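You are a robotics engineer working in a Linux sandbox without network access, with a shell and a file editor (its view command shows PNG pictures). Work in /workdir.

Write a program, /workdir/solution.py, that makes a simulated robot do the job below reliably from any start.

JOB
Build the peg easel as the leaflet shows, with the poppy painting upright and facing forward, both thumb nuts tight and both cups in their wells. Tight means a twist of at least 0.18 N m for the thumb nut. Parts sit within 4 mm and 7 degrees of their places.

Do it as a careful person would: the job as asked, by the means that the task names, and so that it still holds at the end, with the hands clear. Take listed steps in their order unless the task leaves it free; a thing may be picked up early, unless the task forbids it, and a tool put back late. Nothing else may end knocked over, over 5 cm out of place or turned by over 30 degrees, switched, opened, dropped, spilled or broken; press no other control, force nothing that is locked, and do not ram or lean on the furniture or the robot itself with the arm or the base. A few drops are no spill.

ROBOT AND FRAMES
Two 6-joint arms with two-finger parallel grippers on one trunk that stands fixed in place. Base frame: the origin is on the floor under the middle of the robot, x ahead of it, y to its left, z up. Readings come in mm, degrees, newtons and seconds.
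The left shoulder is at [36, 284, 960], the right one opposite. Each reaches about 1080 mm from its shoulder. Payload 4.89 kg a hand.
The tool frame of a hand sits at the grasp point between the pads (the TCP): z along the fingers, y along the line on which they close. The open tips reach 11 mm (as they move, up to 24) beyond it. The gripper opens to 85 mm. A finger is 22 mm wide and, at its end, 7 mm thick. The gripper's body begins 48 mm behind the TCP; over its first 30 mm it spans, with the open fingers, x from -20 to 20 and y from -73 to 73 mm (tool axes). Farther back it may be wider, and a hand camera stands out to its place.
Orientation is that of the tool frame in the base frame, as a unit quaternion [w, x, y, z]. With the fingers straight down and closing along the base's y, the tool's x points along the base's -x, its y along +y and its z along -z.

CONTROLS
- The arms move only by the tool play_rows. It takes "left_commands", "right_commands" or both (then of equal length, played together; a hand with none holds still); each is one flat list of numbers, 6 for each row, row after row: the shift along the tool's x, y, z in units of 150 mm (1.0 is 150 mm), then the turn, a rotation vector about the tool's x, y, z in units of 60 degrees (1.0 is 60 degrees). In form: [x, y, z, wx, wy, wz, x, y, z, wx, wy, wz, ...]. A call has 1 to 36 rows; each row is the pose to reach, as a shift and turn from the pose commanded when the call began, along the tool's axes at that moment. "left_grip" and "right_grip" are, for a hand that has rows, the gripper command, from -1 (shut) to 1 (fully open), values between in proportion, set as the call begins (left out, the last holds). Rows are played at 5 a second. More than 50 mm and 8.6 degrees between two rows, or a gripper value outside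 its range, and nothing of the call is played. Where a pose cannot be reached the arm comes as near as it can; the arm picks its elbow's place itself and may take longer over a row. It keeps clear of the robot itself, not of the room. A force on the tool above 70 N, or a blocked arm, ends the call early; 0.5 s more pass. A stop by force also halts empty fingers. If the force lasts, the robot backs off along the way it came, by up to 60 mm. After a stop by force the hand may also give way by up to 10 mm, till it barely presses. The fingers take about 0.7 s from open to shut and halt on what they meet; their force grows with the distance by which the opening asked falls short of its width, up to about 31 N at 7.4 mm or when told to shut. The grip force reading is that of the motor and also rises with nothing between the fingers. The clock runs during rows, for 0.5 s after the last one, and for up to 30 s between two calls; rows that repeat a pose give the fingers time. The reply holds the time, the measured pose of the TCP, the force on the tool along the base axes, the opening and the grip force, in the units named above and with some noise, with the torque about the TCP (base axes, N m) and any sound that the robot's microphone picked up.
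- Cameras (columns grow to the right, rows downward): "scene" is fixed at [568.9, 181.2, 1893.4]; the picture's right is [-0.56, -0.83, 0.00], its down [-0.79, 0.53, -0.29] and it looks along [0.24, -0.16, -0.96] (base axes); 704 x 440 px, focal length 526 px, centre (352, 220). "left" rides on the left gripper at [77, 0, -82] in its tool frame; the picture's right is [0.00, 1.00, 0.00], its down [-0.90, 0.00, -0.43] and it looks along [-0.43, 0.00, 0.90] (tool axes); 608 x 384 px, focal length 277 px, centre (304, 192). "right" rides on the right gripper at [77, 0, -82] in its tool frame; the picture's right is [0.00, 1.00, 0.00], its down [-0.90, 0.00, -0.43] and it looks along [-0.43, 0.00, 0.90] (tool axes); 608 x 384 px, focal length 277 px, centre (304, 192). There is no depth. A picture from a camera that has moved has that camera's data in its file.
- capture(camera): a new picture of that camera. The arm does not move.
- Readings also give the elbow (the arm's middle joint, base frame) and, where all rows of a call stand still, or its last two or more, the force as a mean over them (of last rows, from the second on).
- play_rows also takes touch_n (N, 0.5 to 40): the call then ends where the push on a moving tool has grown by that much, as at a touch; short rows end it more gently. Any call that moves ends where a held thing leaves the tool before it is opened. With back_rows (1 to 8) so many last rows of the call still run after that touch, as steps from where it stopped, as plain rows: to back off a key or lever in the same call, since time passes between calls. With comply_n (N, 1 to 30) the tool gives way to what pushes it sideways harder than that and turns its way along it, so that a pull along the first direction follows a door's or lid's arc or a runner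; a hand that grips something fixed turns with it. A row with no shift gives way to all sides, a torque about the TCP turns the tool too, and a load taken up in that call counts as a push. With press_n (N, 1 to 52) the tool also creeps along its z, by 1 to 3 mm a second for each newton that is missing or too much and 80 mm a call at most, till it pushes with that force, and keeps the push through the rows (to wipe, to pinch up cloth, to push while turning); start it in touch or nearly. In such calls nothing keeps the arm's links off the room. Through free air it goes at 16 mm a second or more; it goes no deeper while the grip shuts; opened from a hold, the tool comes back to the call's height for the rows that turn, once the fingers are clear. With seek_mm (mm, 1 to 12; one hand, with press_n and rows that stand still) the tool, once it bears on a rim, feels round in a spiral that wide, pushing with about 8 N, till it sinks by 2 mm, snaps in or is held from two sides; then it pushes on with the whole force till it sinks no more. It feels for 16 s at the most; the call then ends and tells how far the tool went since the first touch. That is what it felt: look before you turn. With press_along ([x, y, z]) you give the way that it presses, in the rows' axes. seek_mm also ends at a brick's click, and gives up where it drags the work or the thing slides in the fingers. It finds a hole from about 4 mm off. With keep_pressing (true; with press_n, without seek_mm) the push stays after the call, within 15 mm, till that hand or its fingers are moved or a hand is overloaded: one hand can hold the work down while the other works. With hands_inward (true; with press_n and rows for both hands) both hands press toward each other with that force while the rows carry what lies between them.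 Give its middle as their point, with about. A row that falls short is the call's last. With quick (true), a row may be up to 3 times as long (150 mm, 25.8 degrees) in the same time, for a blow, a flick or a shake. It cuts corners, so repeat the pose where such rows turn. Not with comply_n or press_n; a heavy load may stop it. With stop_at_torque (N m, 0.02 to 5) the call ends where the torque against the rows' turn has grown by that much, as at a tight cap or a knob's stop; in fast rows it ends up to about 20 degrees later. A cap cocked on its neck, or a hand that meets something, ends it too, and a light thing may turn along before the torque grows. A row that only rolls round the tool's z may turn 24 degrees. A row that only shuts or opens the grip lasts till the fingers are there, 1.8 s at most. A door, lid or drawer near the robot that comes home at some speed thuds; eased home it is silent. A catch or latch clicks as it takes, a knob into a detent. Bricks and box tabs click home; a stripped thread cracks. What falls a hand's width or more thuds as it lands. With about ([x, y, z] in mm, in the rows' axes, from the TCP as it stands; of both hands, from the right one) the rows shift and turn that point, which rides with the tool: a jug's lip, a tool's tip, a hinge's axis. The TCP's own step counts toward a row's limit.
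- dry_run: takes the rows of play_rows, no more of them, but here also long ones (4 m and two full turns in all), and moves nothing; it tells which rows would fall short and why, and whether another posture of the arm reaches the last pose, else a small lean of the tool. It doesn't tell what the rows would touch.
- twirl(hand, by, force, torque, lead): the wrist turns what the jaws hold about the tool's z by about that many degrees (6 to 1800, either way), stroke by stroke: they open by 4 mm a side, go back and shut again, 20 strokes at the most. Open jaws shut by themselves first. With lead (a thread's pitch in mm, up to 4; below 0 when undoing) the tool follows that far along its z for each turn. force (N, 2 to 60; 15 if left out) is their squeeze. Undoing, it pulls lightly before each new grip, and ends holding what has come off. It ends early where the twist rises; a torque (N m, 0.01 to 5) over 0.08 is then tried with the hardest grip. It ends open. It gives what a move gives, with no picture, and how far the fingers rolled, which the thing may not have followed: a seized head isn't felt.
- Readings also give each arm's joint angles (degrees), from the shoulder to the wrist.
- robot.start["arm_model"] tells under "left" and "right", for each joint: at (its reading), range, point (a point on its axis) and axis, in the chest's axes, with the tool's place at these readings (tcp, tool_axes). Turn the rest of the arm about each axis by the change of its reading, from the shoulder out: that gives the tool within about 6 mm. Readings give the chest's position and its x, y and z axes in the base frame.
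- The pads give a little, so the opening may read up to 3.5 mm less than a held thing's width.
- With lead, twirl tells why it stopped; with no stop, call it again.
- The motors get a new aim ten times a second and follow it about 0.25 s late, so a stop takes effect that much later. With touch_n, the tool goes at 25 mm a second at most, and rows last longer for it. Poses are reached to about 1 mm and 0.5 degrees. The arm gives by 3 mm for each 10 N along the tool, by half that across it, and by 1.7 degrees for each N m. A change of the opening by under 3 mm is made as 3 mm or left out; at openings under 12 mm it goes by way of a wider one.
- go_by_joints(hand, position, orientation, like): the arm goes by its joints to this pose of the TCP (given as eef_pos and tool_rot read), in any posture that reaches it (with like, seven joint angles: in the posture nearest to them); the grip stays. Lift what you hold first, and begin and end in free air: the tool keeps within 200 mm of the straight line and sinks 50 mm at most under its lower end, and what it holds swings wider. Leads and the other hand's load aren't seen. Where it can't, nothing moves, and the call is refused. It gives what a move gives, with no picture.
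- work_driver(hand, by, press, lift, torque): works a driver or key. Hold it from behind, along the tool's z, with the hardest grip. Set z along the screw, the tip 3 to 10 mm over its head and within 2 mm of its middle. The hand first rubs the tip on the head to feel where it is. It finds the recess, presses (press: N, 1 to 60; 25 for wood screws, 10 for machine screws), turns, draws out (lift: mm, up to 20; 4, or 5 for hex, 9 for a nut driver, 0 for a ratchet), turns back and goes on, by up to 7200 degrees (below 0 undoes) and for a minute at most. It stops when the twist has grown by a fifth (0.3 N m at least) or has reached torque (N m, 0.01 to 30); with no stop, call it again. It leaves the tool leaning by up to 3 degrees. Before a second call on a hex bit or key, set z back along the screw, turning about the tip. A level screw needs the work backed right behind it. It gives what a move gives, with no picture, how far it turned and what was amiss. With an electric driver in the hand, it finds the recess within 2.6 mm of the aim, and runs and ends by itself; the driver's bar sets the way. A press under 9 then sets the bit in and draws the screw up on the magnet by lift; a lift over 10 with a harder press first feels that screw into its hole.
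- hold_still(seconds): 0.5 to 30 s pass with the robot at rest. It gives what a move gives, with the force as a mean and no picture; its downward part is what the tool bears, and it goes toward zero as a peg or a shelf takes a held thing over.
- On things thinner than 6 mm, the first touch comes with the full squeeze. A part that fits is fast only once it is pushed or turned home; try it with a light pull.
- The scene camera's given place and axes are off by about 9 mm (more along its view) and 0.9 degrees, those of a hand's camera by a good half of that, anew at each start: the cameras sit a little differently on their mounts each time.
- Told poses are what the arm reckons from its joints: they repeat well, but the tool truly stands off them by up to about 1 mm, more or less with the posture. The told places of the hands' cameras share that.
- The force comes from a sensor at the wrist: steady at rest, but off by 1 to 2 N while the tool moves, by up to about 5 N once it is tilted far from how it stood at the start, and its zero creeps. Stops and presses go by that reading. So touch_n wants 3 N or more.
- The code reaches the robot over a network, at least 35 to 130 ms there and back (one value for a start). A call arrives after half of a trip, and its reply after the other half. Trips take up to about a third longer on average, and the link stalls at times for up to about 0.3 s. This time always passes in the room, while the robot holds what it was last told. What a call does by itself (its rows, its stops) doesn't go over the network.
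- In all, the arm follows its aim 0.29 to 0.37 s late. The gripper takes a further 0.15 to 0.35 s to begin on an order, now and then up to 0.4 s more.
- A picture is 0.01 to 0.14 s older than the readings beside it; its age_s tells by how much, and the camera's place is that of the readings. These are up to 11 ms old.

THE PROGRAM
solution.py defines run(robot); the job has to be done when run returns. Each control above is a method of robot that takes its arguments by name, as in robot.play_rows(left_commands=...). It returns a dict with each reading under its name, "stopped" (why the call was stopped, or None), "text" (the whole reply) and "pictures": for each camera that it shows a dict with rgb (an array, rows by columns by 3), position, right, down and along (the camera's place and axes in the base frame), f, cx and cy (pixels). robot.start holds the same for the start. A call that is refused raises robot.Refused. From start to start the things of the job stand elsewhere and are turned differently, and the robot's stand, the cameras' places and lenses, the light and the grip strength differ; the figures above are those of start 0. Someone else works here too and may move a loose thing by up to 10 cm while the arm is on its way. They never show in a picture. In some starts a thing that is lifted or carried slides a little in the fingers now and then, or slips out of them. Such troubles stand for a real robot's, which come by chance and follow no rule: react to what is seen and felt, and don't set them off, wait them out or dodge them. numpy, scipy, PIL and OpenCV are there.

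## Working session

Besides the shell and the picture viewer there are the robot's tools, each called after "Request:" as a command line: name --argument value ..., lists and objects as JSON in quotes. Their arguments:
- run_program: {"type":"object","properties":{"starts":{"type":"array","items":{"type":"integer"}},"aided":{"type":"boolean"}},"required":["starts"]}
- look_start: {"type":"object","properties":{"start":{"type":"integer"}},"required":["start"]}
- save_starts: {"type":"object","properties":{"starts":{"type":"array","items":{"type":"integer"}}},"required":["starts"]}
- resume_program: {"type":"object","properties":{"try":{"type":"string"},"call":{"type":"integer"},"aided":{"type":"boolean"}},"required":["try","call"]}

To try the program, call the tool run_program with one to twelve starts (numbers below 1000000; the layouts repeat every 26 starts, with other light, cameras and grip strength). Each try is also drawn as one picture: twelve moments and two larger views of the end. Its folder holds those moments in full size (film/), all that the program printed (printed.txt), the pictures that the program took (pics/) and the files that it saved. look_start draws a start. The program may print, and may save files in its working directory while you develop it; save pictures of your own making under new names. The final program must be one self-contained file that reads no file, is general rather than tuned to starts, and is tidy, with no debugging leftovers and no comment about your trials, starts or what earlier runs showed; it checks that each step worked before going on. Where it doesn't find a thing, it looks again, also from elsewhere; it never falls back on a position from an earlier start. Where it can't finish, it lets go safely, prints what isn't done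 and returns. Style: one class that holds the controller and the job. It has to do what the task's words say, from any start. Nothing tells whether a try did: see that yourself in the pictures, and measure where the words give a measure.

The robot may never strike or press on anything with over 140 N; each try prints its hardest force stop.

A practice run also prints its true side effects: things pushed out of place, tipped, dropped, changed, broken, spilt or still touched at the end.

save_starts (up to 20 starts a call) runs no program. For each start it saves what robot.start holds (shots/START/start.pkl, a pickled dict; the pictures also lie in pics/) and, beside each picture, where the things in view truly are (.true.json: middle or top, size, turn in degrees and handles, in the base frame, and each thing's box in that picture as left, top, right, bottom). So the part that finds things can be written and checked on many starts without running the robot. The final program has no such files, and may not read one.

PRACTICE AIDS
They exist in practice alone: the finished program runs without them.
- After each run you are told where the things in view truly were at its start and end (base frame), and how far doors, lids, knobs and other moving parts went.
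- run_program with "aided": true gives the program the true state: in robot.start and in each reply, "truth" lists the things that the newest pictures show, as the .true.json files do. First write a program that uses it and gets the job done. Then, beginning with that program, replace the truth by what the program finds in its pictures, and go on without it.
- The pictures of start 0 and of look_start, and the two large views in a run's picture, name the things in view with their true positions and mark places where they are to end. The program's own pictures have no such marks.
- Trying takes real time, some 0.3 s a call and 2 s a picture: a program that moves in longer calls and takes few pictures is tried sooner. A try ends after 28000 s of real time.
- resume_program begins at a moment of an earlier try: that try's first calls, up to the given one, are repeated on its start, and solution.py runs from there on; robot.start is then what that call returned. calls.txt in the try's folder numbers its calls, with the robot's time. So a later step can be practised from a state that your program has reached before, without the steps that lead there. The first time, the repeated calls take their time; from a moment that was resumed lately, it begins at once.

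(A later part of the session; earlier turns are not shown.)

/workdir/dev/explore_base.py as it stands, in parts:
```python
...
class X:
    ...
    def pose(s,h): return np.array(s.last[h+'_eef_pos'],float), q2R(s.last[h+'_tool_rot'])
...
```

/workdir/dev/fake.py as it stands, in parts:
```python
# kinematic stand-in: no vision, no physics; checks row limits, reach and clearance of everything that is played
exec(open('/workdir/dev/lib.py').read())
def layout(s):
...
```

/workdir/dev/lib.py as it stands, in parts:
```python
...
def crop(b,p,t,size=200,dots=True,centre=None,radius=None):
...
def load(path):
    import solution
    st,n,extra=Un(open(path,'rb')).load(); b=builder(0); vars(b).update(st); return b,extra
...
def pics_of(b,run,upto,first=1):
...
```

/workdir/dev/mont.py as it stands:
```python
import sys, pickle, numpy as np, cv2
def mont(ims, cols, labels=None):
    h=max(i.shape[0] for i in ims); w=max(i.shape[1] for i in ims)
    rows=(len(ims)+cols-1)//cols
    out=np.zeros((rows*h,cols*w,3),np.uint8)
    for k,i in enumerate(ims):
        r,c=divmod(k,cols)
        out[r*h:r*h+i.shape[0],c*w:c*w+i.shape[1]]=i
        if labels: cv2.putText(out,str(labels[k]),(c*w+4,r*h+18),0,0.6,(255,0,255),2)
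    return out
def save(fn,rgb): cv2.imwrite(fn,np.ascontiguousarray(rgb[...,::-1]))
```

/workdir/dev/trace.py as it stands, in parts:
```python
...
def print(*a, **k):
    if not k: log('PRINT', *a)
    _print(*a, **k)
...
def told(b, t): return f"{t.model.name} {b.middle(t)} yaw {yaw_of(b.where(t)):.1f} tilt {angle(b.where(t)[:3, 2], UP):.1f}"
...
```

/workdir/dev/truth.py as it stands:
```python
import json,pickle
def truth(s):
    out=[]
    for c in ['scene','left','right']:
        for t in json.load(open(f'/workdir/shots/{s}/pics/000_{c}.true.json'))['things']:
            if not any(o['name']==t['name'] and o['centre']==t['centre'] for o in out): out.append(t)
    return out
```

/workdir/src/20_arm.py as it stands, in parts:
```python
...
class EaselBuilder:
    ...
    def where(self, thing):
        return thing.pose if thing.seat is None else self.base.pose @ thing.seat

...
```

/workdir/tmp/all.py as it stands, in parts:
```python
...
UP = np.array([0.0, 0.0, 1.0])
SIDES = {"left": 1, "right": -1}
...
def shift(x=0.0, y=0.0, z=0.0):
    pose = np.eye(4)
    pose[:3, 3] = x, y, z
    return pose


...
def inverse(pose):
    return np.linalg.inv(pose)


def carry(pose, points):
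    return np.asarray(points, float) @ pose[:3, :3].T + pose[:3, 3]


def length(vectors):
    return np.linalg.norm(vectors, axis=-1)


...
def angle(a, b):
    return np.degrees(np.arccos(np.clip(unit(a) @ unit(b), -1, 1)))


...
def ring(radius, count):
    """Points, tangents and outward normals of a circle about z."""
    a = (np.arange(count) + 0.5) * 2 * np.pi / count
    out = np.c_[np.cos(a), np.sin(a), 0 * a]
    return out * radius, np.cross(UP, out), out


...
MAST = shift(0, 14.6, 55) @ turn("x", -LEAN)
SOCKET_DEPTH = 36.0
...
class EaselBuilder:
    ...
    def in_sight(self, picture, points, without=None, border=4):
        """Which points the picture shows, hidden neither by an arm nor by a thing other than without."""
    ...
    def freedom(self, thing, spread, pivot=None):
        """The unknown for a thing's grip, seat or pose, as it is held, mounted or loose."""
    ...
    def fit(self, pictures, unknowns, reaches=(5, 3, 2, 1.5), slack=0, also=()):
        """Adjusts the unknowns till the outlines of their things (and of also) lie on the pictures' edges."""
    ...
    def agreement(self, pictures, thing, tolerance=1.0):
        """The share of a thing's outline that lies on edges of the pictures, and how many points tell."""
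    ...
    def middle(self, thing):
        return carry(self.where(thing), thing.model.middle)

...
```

View /workdir/tmp/v.png

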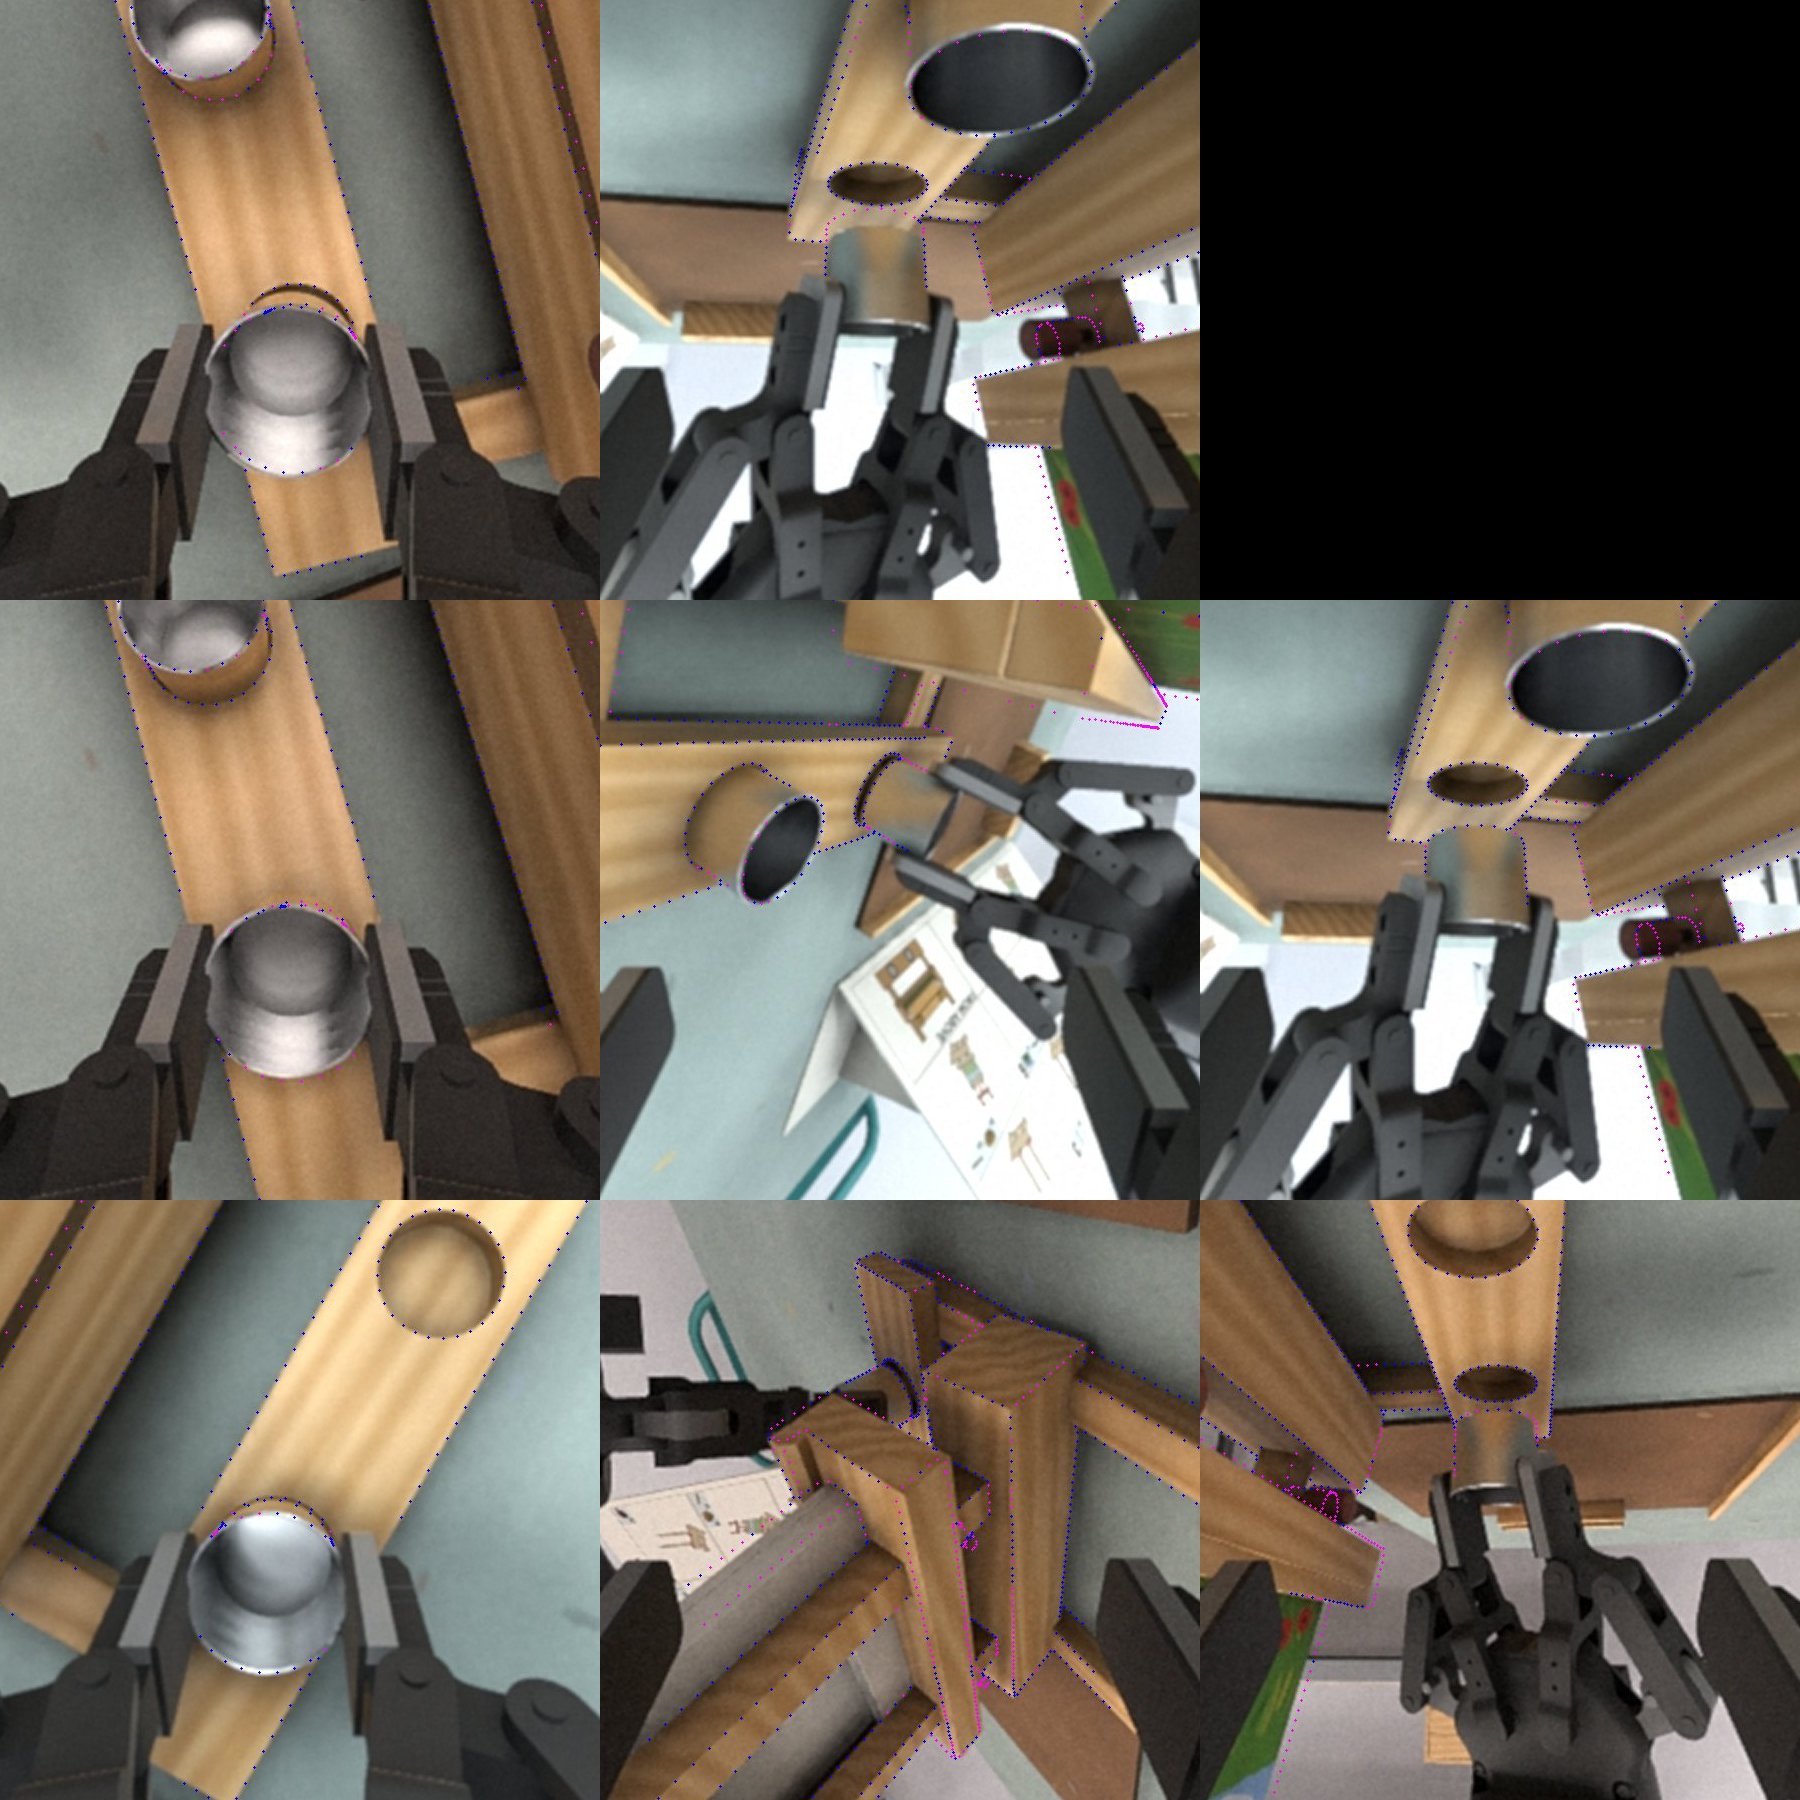

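```bash
cd /workdir; ls runs/017_start0 | grep -v -E "^o0|^c0"; tail -c 1500 runs/017_start0/printed.txt; grep -E "TRUE|EXAMINED" runs/017_start0/log.txt | cut -c1-170 | tail -50; python3 - <<'E'
import cv2,numpy as np
a=cv2.imread('/workdir/runs/017_start0/o0737_fit.jpg')[380:560,1216+660:1216+900]
b=cv2.imread('/workdir/runs/017_start0/o0702_fit.jpg')[350:530,2432+310:2432+550]
c=cv2.imread('/workdir/runs/017_start0/o0797_review.jpg')
cv2.imwrite('/workdir/tmp/v.png',np.vstack([cv2.resize(np.hstack([a,b]),(1800,675),interpolation=cv2.INTER_CUBIC),cv2.resize(c,(1800,568))]))
E
```

```text
calls.txt
film
film.png
log.txt
pics
printed.txt
solution.py
The easel is built.
[151] EXAMINED upright like 0.7 height -1.2 miss [0.3] lean 0.4 HOME
[151]     TRUE easel upright [813.0, -99.0, 892.0] -91.0 12 on mast [ 60.1  -1.1 134.8]
[151]     TRUE easel upright [863.0, 149.0, 754.0] -90.0 90 on mast [-187.5   74.2    8.1]
[200] EXAMINED upright like 0.81 height -0.4 miss [0.1] lean 0.3 HOME
[200]     TRUE easel upright [812.0, -99.0, 892.0] -91.0 12 on mast [ 60.2  -0.1 135.2]
[200]     TRUE easel upright [814.0, 21.0, 892.0] -91.0 12 on mast [-59.8   0.2 135.2]
[257] EXAMINED peg like 0.64 height 1.2 miss [0.9] lean 1.5 HOME
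[257]     TRUE easel peg [795.0, -99.0, 816.0] -75.0 81 on mast [61.3 -5.3 56.6]
[257]     TRUE easel peg [819.0, 416.0, 748.0] 96.0 90 on mast [-453.1   34.9   -7.8]
[312] EXAMINED peg like 0.78 height 8.2 miss [0.6] lean 0.6 not home
[312]     TRUE easel peg [795.0, -99.0, 816.0] -75.0 81 on mast [60.  -5.6 56.2]
[312]     TRUE easel peg [788.0, 21.0, 817.0] 80.0 81 on mast [-60.1 -12.4  55.4]
[335] EXAMINED peg like 0.8 height 0.4 miss [1.] lean 2.4 HOME
[335]     TRUE easel peg [796.0, -99.0, 816.0] -75.0 81 on mast [60.  -5.2 56.5]
[335]     TRUE easel peg [796.0, 21.0, 816.0] 72.0 81 on mast [-60.   -5.   56.2]
[412] EXAMINED ledge like 0.83 height 0.0 miss [0.6 0.3] lean 2.6 HOME
[412]     TRUE canvas ledge [765.0, -8.0, 838.0] 90.0 9 on mast [ -0.1 -10.   78.5]
[464] EXAMINED painting like 0.85 height -0.5 miss [1.  0.8] lean 0.4 HOME
[464]     TRUE poppy field painting [756.0, -8.0, 908.0] 90.0 13 on mast [ -0.  -16.  148.6]
[510] EXAMINED holder like 0.88 height -0.9 miss [0.7 1. ] lean 0.7 HOME
[510]     TRUE top canvas holder [737.0, -8.0, 973.0] 90.0 12 on mast [  0.4 -11.  215.8]
[555] EXAMINED rail like 0.9 height -0.0 miss [1.5 0.3] lean 0.2 HOME
[555]     TRUE head rail [718.0, -7.0, 1002.0] -91.0 12 on mast [  0.4   1.6 248.2]
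[616] EXAMINED nut like 0.64 height 0.2 miss [0.7] lean 2.9 HOME
[616]     TRUE thumb nut [947.0, 404.0, 747.0] 102.0 0 on mast [ 432.5 -115.6  -38. ]
[616]     TRUE thumb nut [713.0, -64.0, 1017.0] -64.0 12 on mast [-59.7   1.7 263.3]
[664] EXAMINED nut like 0.79 height -0.9 miss [1.8] lean 2.7 HOME
[664]     TRUE thumb nut [726.0, 56.0, 1017.0] 122.0 12 on mast [ 60.1   1.4 263.4]
[664]     TRUE thumb nut [712.0, -62.0, 1017.0] -64.0 12 on mast [-58.7   1.3 263.8]
[713] EXAMINED cup like 0.82 height 0.5 miss [0.5] lean 1.0 HOME
[713]     TRUE dipper cup [703.0, 284.0, 759.0] 102.0 21 on mast [284.3 103.5  20.6]
[713]     TRUE dipper cup [854.0, -65.0, 775.0] 90.0 0 on mast [-44.8 -86.1  -3. ]
[793] EXAMINED cup like 0.72 height 0.8 miss [0.6] lean 0.6 HOME
[793]     TRUE dipper cup [861.0, 23.0, 775.0] 173.0 0 on mast [ 46.2 -86.9  -3.6]
[793]     TRUE dipper cup [850.0, -67.0, 775.0] 90.0 0 on mast [-44.5 -87.   -3.5]
```

View /workdir/tmp/v.png

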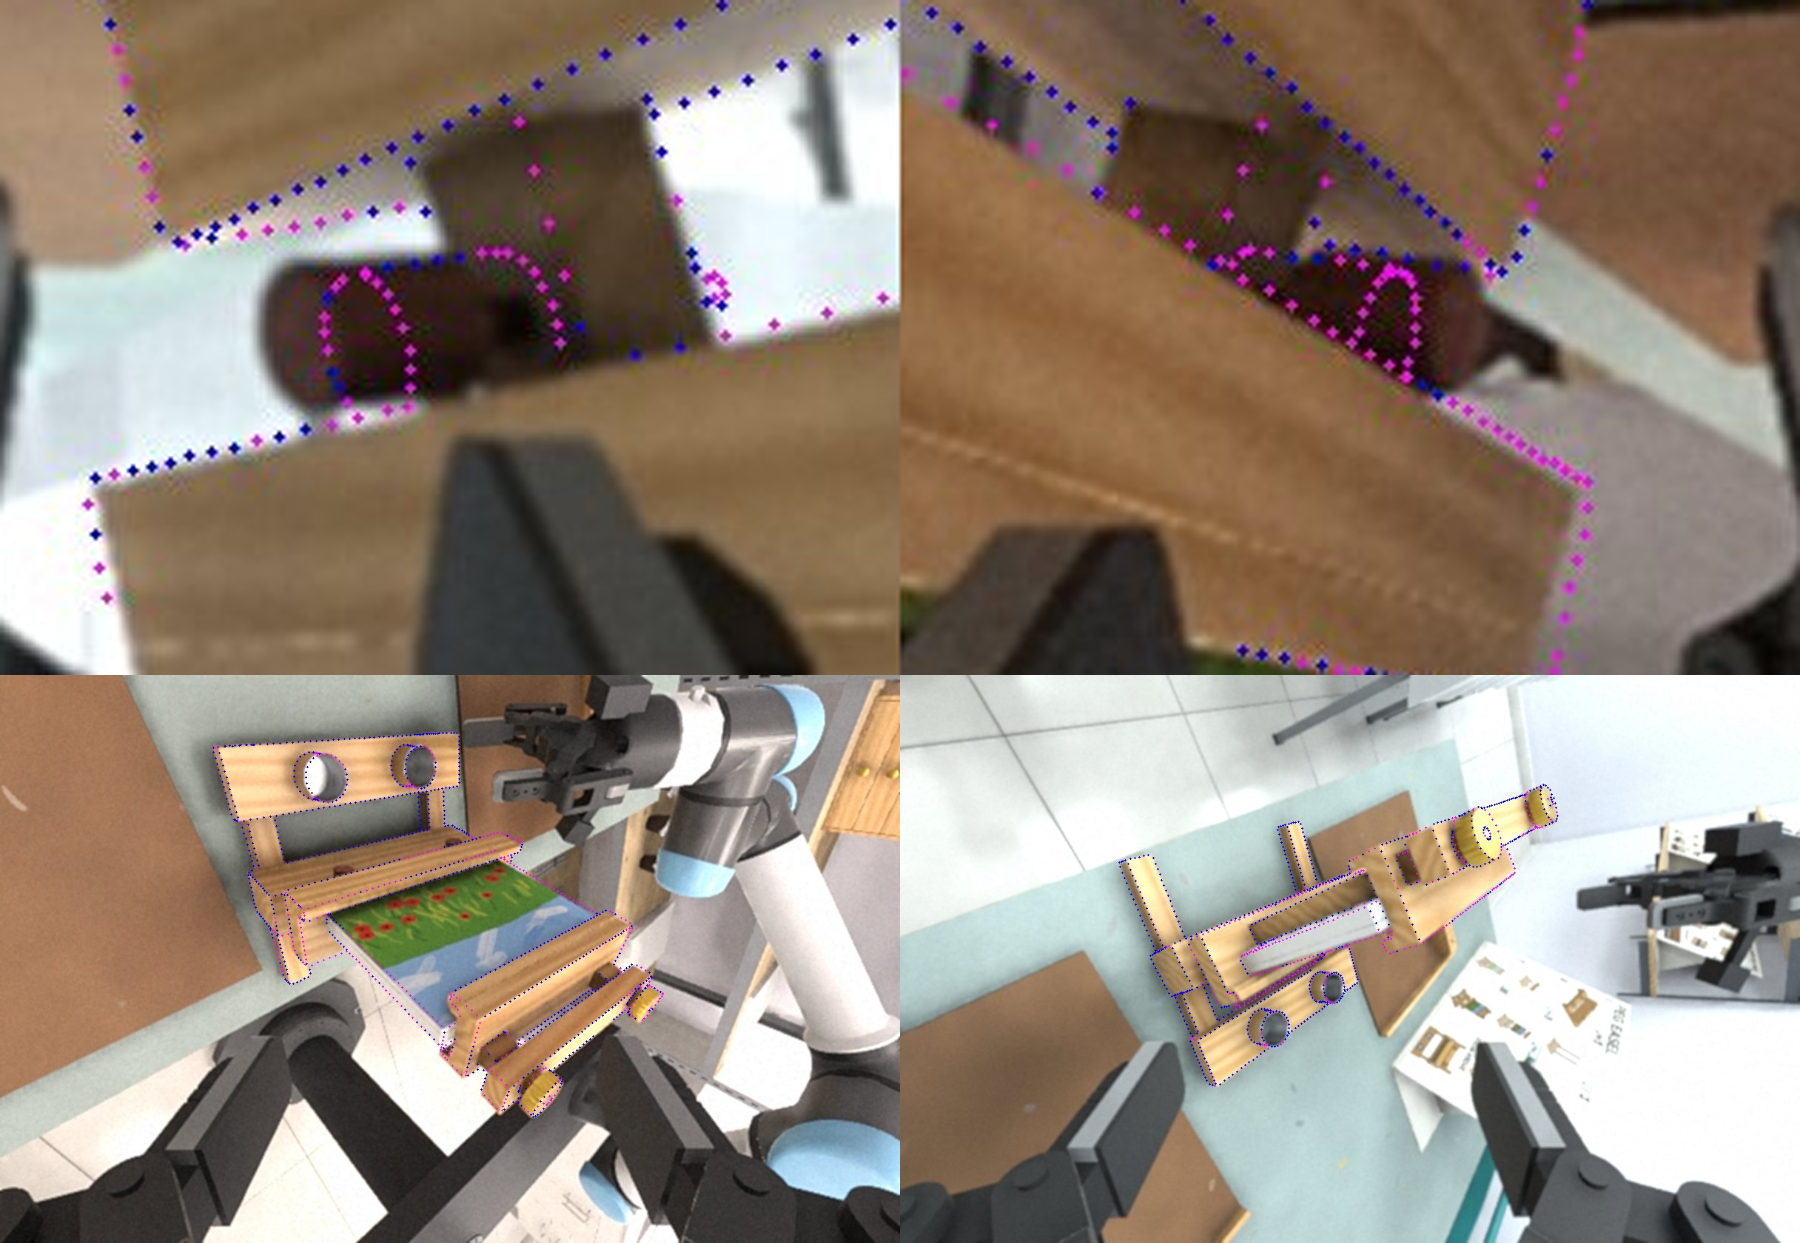

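```bash
cd /workdir; ls runs/017_start0/pics | tail -8; ls runs/017_start0/film; ls runs/017_start0 | grep -E "^o0(3[3-9]|4|5|6)" | tr '\n' ' '; sed -n 133,200p runs/017_start0/log.txt | grep -v TRUE | cut -c1-230
```

```text
852_left.json
852_left.png
855_left.json
855_left.png
857_left.json
857_left.png
859_right.json
859_right.png
00_0s.png
01_69s.png
02_108s.png
03_180s.png
04_258s.png
05_405s.png
06_562s.png
07_818s.png
08_962s.png
09_1201s.png
10_1407s.png
11_1735s.png
o0335_examine.jpg o0335_fit.jpg o0339_inspect_base.jpg o0364_inspect_base.jpg o0368_fit.jpg o0368_review.jpg o0375_inspect_ledge.jpg o0384_grip.jpg o0388_grip.jpg o0393_fit.jpg o0399_fit.jpg o0402_fit.jpg o0412_examine.jpg o0412_fit.jpg o0418_inspect_painting.jpg o0427_grip.jpg o0431_grip.jpg o0439_fit.jpg o0447_fit.jpg o0451_fit.jpg o0454_fit.jpg o0464_examine.jpg o0464_fit.jpg o0470_inspect_holder.jpg o0479_grip.jpg o0482_grip.jpg o0487_fit.jpg o0493_fit.jpg o0497_fit.jpg o0500_fit.jpg o0510_examine.jpg o0510_fit.jpg o0514_inspect_rail.jpg o0523_grip.jpg o0529_grip.jpg o0533_fit.jpg o0540_fit.jpg o0544_fit.jpg o0547_fit.jpg o0555_examine.jpg o0555_fit.jpg o0563_inspect_nut.jpg o0572_grip.jpg o0575_grip.jpg o0578_fit.jpg o0585_fit.jpg o0589_fit.jpg o0593_fit.jpg o0597_fit.jpg o0600_fit.jpg o0611_fit.jpg o0616_examine.jpg o0616_fit.jpg o0625_inspect_nut.jpg o0634_grip.jpg o0637_grip.jpg o0642_fit.jpg o0649_fit.jpg o0652_fit.jpg o0664_examine.jpg o0664_fit.jpg o0671_inspect_cup.jpg o0680_grip.jpg o0683_grip.jpg o0687_fit.jpg o0698_fit.jpg [335] === move base
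[339] inspect right base [781.36 -37.28 769.02] yaw -89.8 tilt 0.3 like 0.91 2
[341] grasp right base cost 6.3 open 62 tip [  5.  -78.5  15.5] z [ 0.5   0.   -0.87] x [-0.87  0.   -0.5 ] 
[348]     r  {'touch_n': 6} pos [703.  -33.4 773.9] F [ 0.4  1.1 -0.3] T [-0.2   0.01 -0.05] gap 62.4  
[349]     r  {'right_grip': -1.0} pos [702.4 -32.9 774. ] F [0.4 1.2 0.3] T [ 0.01 -0.26  0.13] gap 47.9  
[354]     r  {'touch_n': 4} pos [856.2 -13.8 774.9] F [ 0.8 -1.2 -4.8] T [ 0.02 -0.2   0.11] gap 47.9 stopped in row 5 (right hand): TOUCH 
[364] inspect right base [777.3   -6.53 768.59] yaw 89.8 tilt 0.1 like 0.89 2
[364] review
[368]   fit base [-1.27  0.08  0.57 -0.06  0.1  -0.09] part  like [0.94 0.93] tops [-0.5  0.3 -0.3] [-0.7  0.2  0.2]
[368] reviewed [True, True, True, True, False, False, False, False, False, False, False, False]
[368] === install ledge t 658.9 real 652
[375] inspect right ledge [ 861.03 -201.36  760.13] yaw -1.2 tilt 1.0 like 0.79 2
[375] grasp right ledge cost 2.3 open 68 tip [-90.62   0.     8.  ] z [ 0.5   0.   -0.87] x [-0.87  0.   -0.5 ] 
[381]     r  {'touch_n': 6} pos [ 761.  -200.3  771.6] F [-0.3 -0.9  0.7] T [0.1  0.03 0.02] gap 68.3  
[382]     r  {'right_grip': -1.0} pos [ 760.9 -200.4  771.6] F [-0.1 -0.7  0.5] T [0.07 0.03 0.05] gap 54.1  
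[384]   grip like 0.84 change [-1.22  0.2  -0.01  0.81  0.25 -0.25]
[388]   grip like 0.87 change [-0.28  0.11  0.25  0.13  0.09 -0.13]
[393]   grip2 like 0.81 change [ 0.7   0.11 -0.56  0.09  0.15  0.03]
[393]   fit base [ 0.24 -0.06 -0.2  -0.04  0.04  0.01] part [-0.38  0.16 -0.03 -0.06  0.07  0.09] like [0.88 0.87 0.88 0.8 ] tops [ 0.5 -0.1 -0.1] [-1.  -0.6 -0.2]
[399]   grip2 like 0.85 change [ 1.07  0.31 -0.74  0.22  0.14 -0.05]
[399]   fit base [ 0.09 -0.02 -0.11 -0.03 -0.01 -0.  ] part [-0.28 -0.21  0.34 -0.23 -0.05  0.12] like [0.91 0.95 0.87 0.78 0.94 0.81] tops [-0.6 -0.3  0. ] [ 0.5 -0.2 -0.3]
[399]   aligned [-0.4   0.22 -0.62  0.39 -0.01 -0.19]
[400]     r  {'touch_n': 5} pos [ 727.5 -109.4 1015.3] F [ 0.4 -1.9 -1.6] T [0.04 0.06 0.14] gap 54.1  
[400]   left 170.3
[402]   grip2 like 0.88 change [-0.22 -0.22  0.24 -0.14  0.05  0.02]
[402]   fit base [ 0.15 -0.05 -0.14 -0.07 -0.    0.01] part [ 0.08  0.01 -0.05  0.11  0.   -0.08] like [0.9  0.95 0.83 0.93] tops [-0.7 -0.2  0.2] [ 0.1 -0.1 -0. ]
[402]   entered True 169.9
[403]     r  {'touch_n': 6} pos [ 750.2 -109.   910.8] F [ 0.7 -1.9 -1.6] T [0.04 0.14 0.17] gap 54.1  
[404]     r  {'touch_n': 6} pos [ 764.  -109.2  848.7] F [-1.2 -1.6  2.6] T [0.22 0.08 0.24] gap 54.1  
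[405]   left -0.5
[412]   fit base [-0.51 -0.84 -1.72  0.2   0.07  0.07] part [-0.77  0.08 -0.29  2.55 -0.13  0.14] like [0.58 0.86 0.86 0.77] tops [-0.9 -1.8  0.3] [-0.1 -1.1  0.1]
[412] EXAMINED ledge like 0.83 height 0.0 miss [0.6 0.3] lean 2.6 HOME
[412] === install painting t 751.3 real 752
[418] inspect right painting [ 857.72 -385.79  810.61] yaw 178.6 tilt 0.2 like 0.93 2
[418] grasp right painting cost 1.2 open 30 tip [  0.   0. 113.] z [ 0.  0. -1.] x [1. 0. 0.] 
[424]     r  {'touch_n': 6} pos [ 857.6 -386.4  883.2] F [ 0.  -0.6  0. ] T [ 0.06 -0.02  0.02] gap 30.0  
[425]     r  {'right_grip': -1.0} pos [ 857.6 -386.4  883.3] F [-0.3 -0.8  0.3] T [0.1  0.02 0.02] gap 15.8  
[427]   grip like 0.89 change [-0.5   0.19  1.67  0.04  0.68 -0.02]
[431]   grip like 0.93 change [-0.03 -0.26  0.44 -0.05  0.54  0.16]
[439]   grip2 like 0.77 change [-0.09  0.21 -1.41  1.16 -1.1  -0.24]
[439]   fit base [ 0.   -0.06 -0.15  0.1   0.   -0.04] part [-0.    0.02  0.19 -0.32 -0.03 -0.01] like [0.92 0.94 0.93 0.77] tops [-0.1  0.7  0. ] [-0.3 -0.   0.1]
[447]   grip2 like 0.76 change [ 0.11  0.02 -0.59 -0.48  0.18  0.2 ]
[447]   fit base [-0.01 -0.07 -0.16  0.04  0.01 -0.  ] part [ 0.    0.09  0.17 -0.02 -0.06 -0.1 ] like [0.94 0.59 0.94 0.9  0.92 0.78] tops [-0.7  0.6 -0.4] [ 0.2  0.8 -0.2]
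[451]   fit base [-0.05 -0.09  0.22 -0.04 -0.   -0.01] part [-0.23 -0.02 -0.12 -0.02  0.05 -0.  ] like [0.91 0.56 0.94 0.81 0.92 0.77] tops [-0.7  0.4 -0.3] [ 0.3  0.7 -0.1]
[451]   aligned [ 0.26  0.19 -0.12  0.23 -0.03  0.03]
[452]     r  {'touch_n': 5} pos [740.2  -8.1 982.4] F [ 0.   0.  -0.6] T [0.01 0.04 0.  ] gap 15.8  
[452]   left 3.7
[454]   grip2 like 0.92 change [ 0.09  0.06  0.08 -0.33 -0.02  0.01]
[454]   fit base [ 0.02 -0.   -0.01  0.    0.05 -0.02] part [ 0.03 -0.01  0.11 -0.09  0.02  0.01] like [0.93 0.55 0.91 0.9 ] tops [-0.5 -0.5  0.1] [-0.   0.1 -0.4]
[454]   entered True 3.3
[455]     r  {'touch_n': 6} pos [742.1  -7.9 979.1] F [-0.9 -1.1  3.9] T [0.14 0.06 0.04] gap 15.8  
[456]   left 0.1
[464]   fit base [-1.54 -0.77  0.13 -0.13  0.31 -0.1 ] part [-0.11 -0.92 -0.51 -0.4  -0.04  0.11] like [0.64 0.92 0.77 0.92] tops [-0.9 -1.  -0.1] [-0.1 -1.1 -0.4]
[464] EXAMINED painting like 0.85 height -0.5 miss [1.  0.8] lean 0.4 HOME
[464] === install holder t 846.5 real 850
[470] inspect right holder [ 904.28 -293.02  756.81] yaw -1.2 tilt 0.8 like 0.95 2
[470] grasp right holder cost 1.4 open 68 tip [0. 0. 3.] z [ 0.  0. -1.] x [-1.  0. -0.] 
[476]     r  {'touch_n': 6} pos [ 904.3 -293.   768. ] F [-0.1 -0.9 -0.4] T [ 0.12 -0.05  0.02] gap 68.3  
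[477]     r  {'right_grip': -1.0} pos [ 904.4 -293.   768. ] F [ 0.1  0.  -0.4] T [-0.01 -0.07 -0.01] gap 54.1  
[479]   grip like 0.75 change [-1.18  0.4  -0.91 -0.03 -0.23 -0.07]
[482]   grip like 0.71 change [-0.3  -0.1   0.25 -0.32  0.03  0.13]
[487]   grip2 like 0.61 change [ 3.18  0.55 -1.38  0.24 -0.14 -0.12]
[487]   fit base [-0.07 -0.02 -0.87  0.02 -0.04  0.  ] part [ 0.07 -0.48  1.23  0.07 -0.06 -0.  ] like [0.9  0.   0.52 0.67] tops [-0.5 -0.7 -0.2] [-1.5  0.4 -0.1]
[493]   grip2 like 0.69 change [-2.81 -0.07  0.07 -0.21  0.29  0.11]
```

View /workdir/runs/017_start0/film.png

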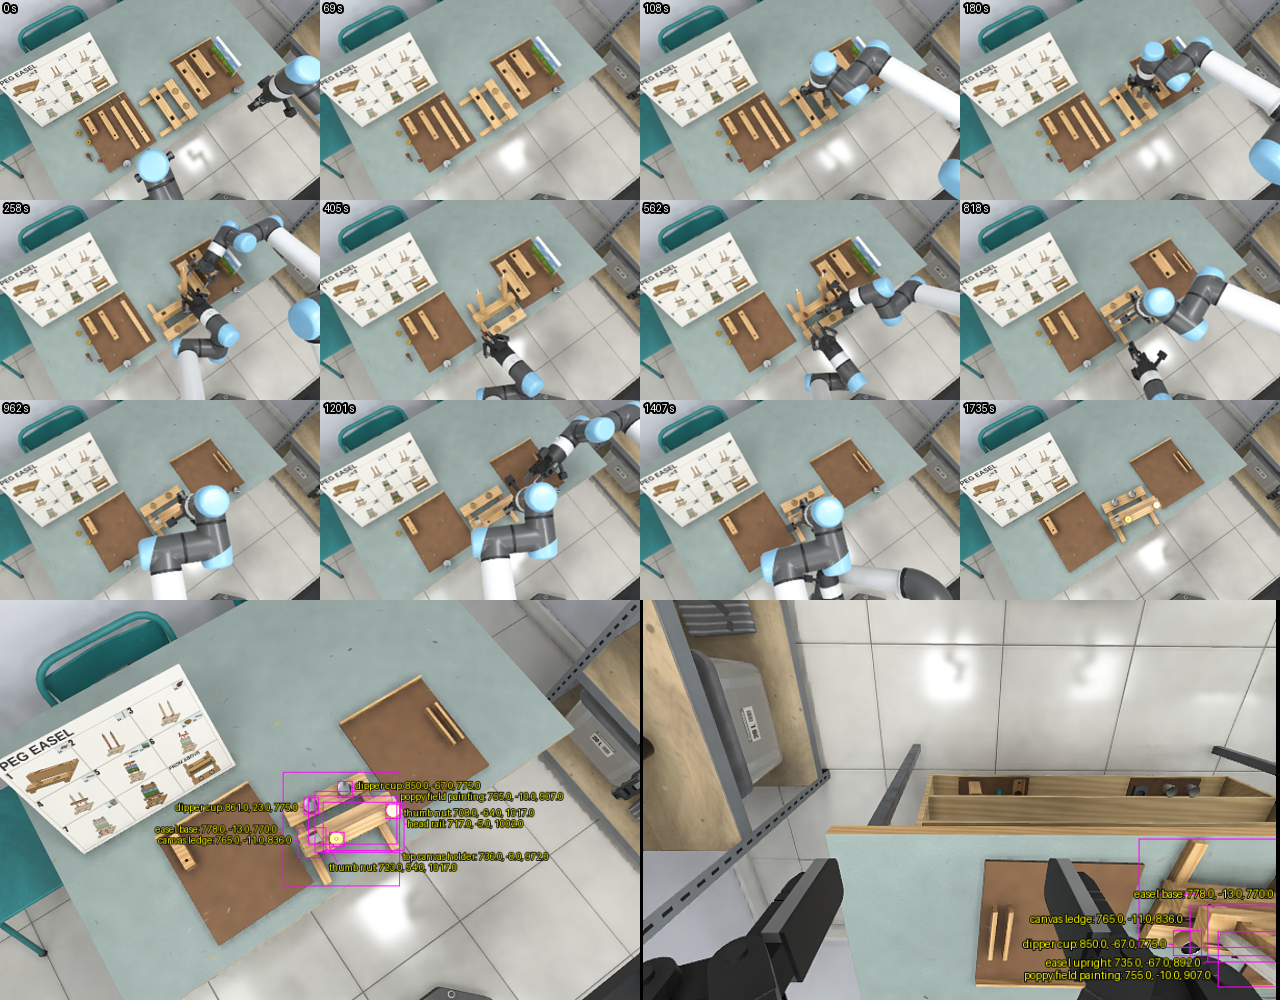

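```bash
cd /workdir; export OMP_NUM_THREADS=1 OPENBLAS_NUM_THREADS=1; cat > tmp/a.py <<'E'
exec(open('/workdir/dev/lib.py').read())
import re
calls=[l.split() for l in open('runs/017_start0/calls.txt')]
caps=[int(c[0]) for c in calls if c[-1]=='capture']
b,_=load('runs/017_start0/c0713_install.pkl')
P=pics_of(b,'017_start0',999); print(len(P),len(caps))
for p,c in zip(P[-len(caps):],caps): p.call=c
P=P[-len(caps):]
cks=sorted(glob.glob('runs/017_start0/c*_install.pkl'))
out=[]
for p in P:
    if p.call<330: continue
    ck=[c for c in cks if int(c[-16:-12])>=p.call]
    b,_=load(ck[0] if ck else cks[-1]); b.held={s:None for s in SIDES}
    if 335<p.call<360: continue
    if p.call<=335: b,_=load('runs/017_start0/c0335_move.pkl')
    b.fit([p],[b.freedom(b.base,[5,5,1,.2,.2,3])],(4,3,2),slack=10)
    if b.agreement([p],b.base)[0]<.6: continue
    for k in (2,3):
        t=b.tasks[k].part; t.seat=t.meant
        v=b.in_sight(p,carry(b.where(t),ring(8,8)[0]+17.4*UP),t).mean(); e=p.told[:3,3]-b.middle(t); a=angle(e,b.where(t)[:3,2])
        if v>.45 and length(e)<330 and 40<a<130:
            o=crop(b,p,t,180,centre=carry(b.where(t),[0,0,10]),radius=26)
            if o is not None: cv2.putText(o,f'{p.call} p{k}',(2,14),0,.5,(0,255,0),2); out.append(o)
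print(len(out))
out=out[::max(1,len(out)//40+1)] if len(out)>50 else out
while len(out)%10: out.append(0*out[0])
cv2.imwrite('tmp/v.png',np.vstack([np.hstack(out[i:i+10]) for i in range(0,len(out),10)])[...,::-1])
E
python3 tmp/a.py
```

```text
275 275
12
```

View /workdir/tmp/v.png

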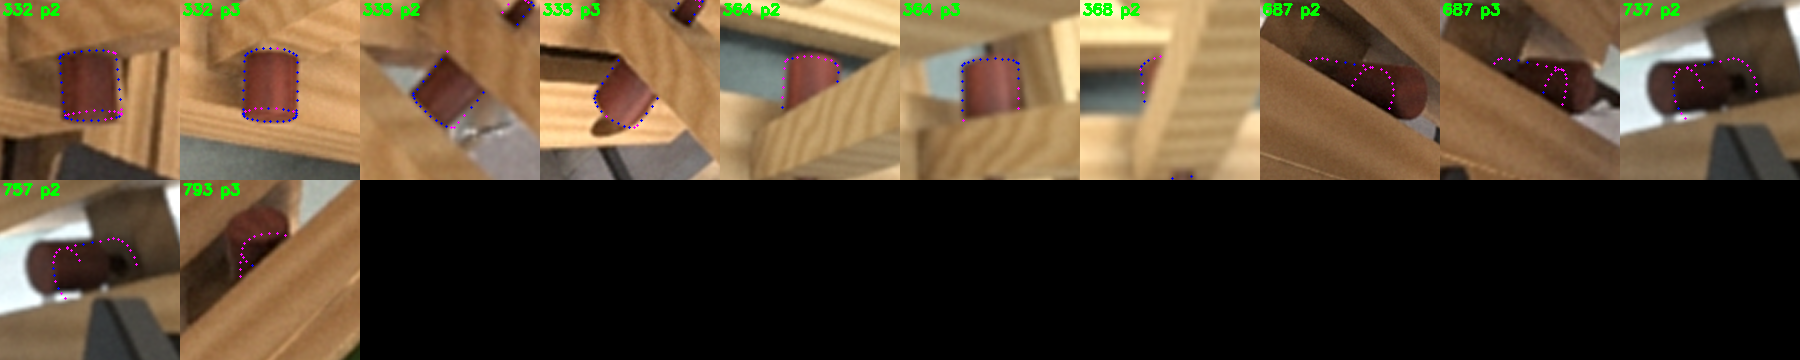

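```bash
cd /workdir; export OMP_NUM_THREADS=1 OPENBLAS_NUM_THREADS=1; cat > tmp/a.py <<'E'
exec(open('/workdir/dev/lib.py').read())
for run in ('017_start0','017_start3'):
  for c in sorted(glob.glob(f'runs/{run}/c*.pkl')):
    if int(c.split('/')[-1][1:5])<330: continue
    b,_=load(c); T=b.reading.get('truth',[])
    B=[t for t in T if t['name']=='easel base']
    F=inverse(b.base.pose@MAST@shift(z=-SOCKET_DEPTH))
    print(c[-18:],b.reading['t'],[(t['name'][-6:],carry(F,t['centre']).round(1).tolist(),t['tilt']) for t in T if t['name'] in('easel peg','canvas ledge') and abs(carry(F,t['centre'])[0])<80])
E
python3 tmp/a.py
```

```text
rt0/c0335_move.pkl 588.8 [('el peg', [60.0, -5.2, 56.5], 81), ('el peg', [-60.0, -5.0, 56.2], 81)]
/c0368_install.pkl 658.9 [('el peg', [59.6, -4.9, 56.8], 81), ('el peg', [-59.4, -4.4, 56.8], 81)]
/c0412_install.pkl 751.3 [('el peg', [59.9, -2.9, 56.5], 82), ('el peg', [-60.1, -3.5, 56.4], 82), (' ledge', [-0.1, -10.0, 78.5], 9)]
/c0464_install.pkl 846.5 [('el peg', [60.0, -4.2, 56.0], 82), ('el peg', [-60.0, -3.5, 56.1], 82), (' ledge', [-0.0, -10.1, 78.2], 9)]
/c0510_install.pkl 924.4 [('el peg', [59.9, -4.3, 55.5], 82), ('el peg', [-60.1, -3.6, 56.0], 82), (' ledge', [-0.1, -10.2, 77.9], 12)]
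/c0555_install.pkl 1004.4 [('el peg', [59.5, -4.3, 55.8], 82), ('el peg', [-60.5, -3.7, 55.9], 82), (' ledge', [-0.5, -9.3, 78.3], 12)]
/c0616_install.pkl 1267.5 [('el peg', [60.3, -7.4, 55.8], 82), ('el peg', [-58.5, -7.3, 55.8], 82), (' ledge', [0.5, -9.0, 77.9], 12)]
/c0664_install.pkl 1516.7 [('el peg', [58.3, -13.0, 54.9], 84), ('el peg', [-59.5, -13.0, 55.2], 83), (' ledge', [0.0, -9.5, 77.3], 12)]
/c0713_install.pkl 1598.1 [('el peg', [59.1, -12.6, 54.3], 84), ('el peg', [-58.7, -12.3, 54.3], 83), (' ledge', [0.8, -8.8, 76.5], 12)]
/c0330_recover.pkl 642.0 [('el peg', [-61.2, -8.4, 55.1], 81), ('el peg', [57.8, -3.3, 55.5], 81)]
/c0335_install.pkl 653.4 [('el peg', [-59.5, -9.4, 55.9], 81), ('el peg', [59.6, -4.3, 56.1], 81)]
/c0349_recover.pkl 686.8 [('el peg', [-61.3, -8.5, 55.0], 81), ('el peg', [57.8, -3.4, 55.4], 81)]
/c0355_install.pkl 699.0 [('el peg', [-59.3, -9.2, 55.9], 81), ('el peg', [59.7, -4.1, 56.1], 81)]
/c0368_recover.pkl 730.3 [('el peg', [-61.0, -8.4, 54.9], 81), ('el peg', [58.0, -3.3, 55.3], 81)]
/c0374_install.pkl 742.2 [('el peg', [-59.3, -9.5, 56.3], 81), ('el peg', [59.8, -4.5, 56.4], 81)]
/c0387_recover.pkl 774.9 [('el peg', [-61.3, -8.1, 55.0], 81), ('el peg', [57.8, -3.0, 55.4], 81)]
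/c0392_install.pkl 786.4 [('el peg', [-59.4, -9.6, 56.0], 81), ('el peg', [59.7, -4.5, 56.2], 81)]
/c0406_recover.pkl 819.1 [('el peg', [-61.1, -8.3, 54.9], 81), ('el peg', [57.9, -3.2, 55.3], 81)]
/c0413_install.pkl 836.6 [('el peg', [-59.6, -9.5, 55.7], 81), ('el peg', [59.4, -4.4, 56.0], 81)]
rt3/c0448_move.pkl 905.1 [('el peg', [-60.6, -4.3, 56.1], 81), ('el peg', [59.4, -3.8, 54.9], 81)]
/c0485_install.pkl 983.7 [('el peg', [-58.3, -4.1, 54.9], 81), ('el peg', [60.7, -4.4, 55.0], 81)]
/c0532_install.pkl 1074.0 [('el peg', [-58.5, -3.8, 55.4], 81), ('el peg', [60.5, -4.4, 55.2], 81), (' ledge', [0.5, -10.8, 77.4], 10)]
/c0579_install.pkl 1156.0 [('el peg', [-58.0, -4.4, 55.3], 81), ('el peg', [62.0, -4.7, 55.5], 81), (' ledge', [1.9, -11.3, 77.5], 9)]
/c0595_recover.pkl 1185.8 [('el peg', [-58.0, -4.4, 55.3], 81), ('el peg', [62.0, -4.7, 55.5], 81), (' ledge', [1.9, -11.3, 77.5], 9)]
/c0603_install.pkl 1199.9 [('el peg', [-59.8, -3.7, 55.1], 81), ('el peg', [60.2, -4.0, 55.3], 81), (' ledge', [0.2, -10.5, 77.3], 9)]
/c0605_recover.pkl 1205.0 [('el peg', [-59.8, -3.7, 55.1], 81), ('el peg', [60.2, -4.0, 55.3], 81), (' ledge', [0.2, -10.5, 77.3], 9)]
/c0606_recover.pkl 1206.2 [('el peg', [-59.8, -3.7, 55.1], 81), ('el peg', [60.2, -4.0, 55.3], 81), (' ledge', [0.2, -10.5, 77.3], 9)]
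/c0607_recover.pkl 1207.3 [('el peg', [-59.8, -3.7, 55.1], 81), ('el peg', [60.2, -4.0, 55.3], 81), (' ledge', [0.2, -10.5, 77.3], 9)]
/c0608_recover.pkl 1208.5 [('el peg', [-59.8, -3.7, 55.1], 81), ('el peg', [60.2, -4.0, 55.3], 81), (' ledge', [0.2, -10.5, 77.3], 9)]
/c0609_recover.pkl 1209.6 [('el peg', [-59.8, -3.7, 55.1], 81), ('el peg', [60.2, -4.0, 55.3], 81), (' ledge', [0.2, -10.5, 77.3], 9)]
/c0610_recover.pkl 1210.8 [('el peg', [-59.8, -3.7, 55.1], 81), ('el peg', [60.2, -4.0, 55.3], 81), (' ledge', [0.2, -10.5, 77.3], 9)]
```

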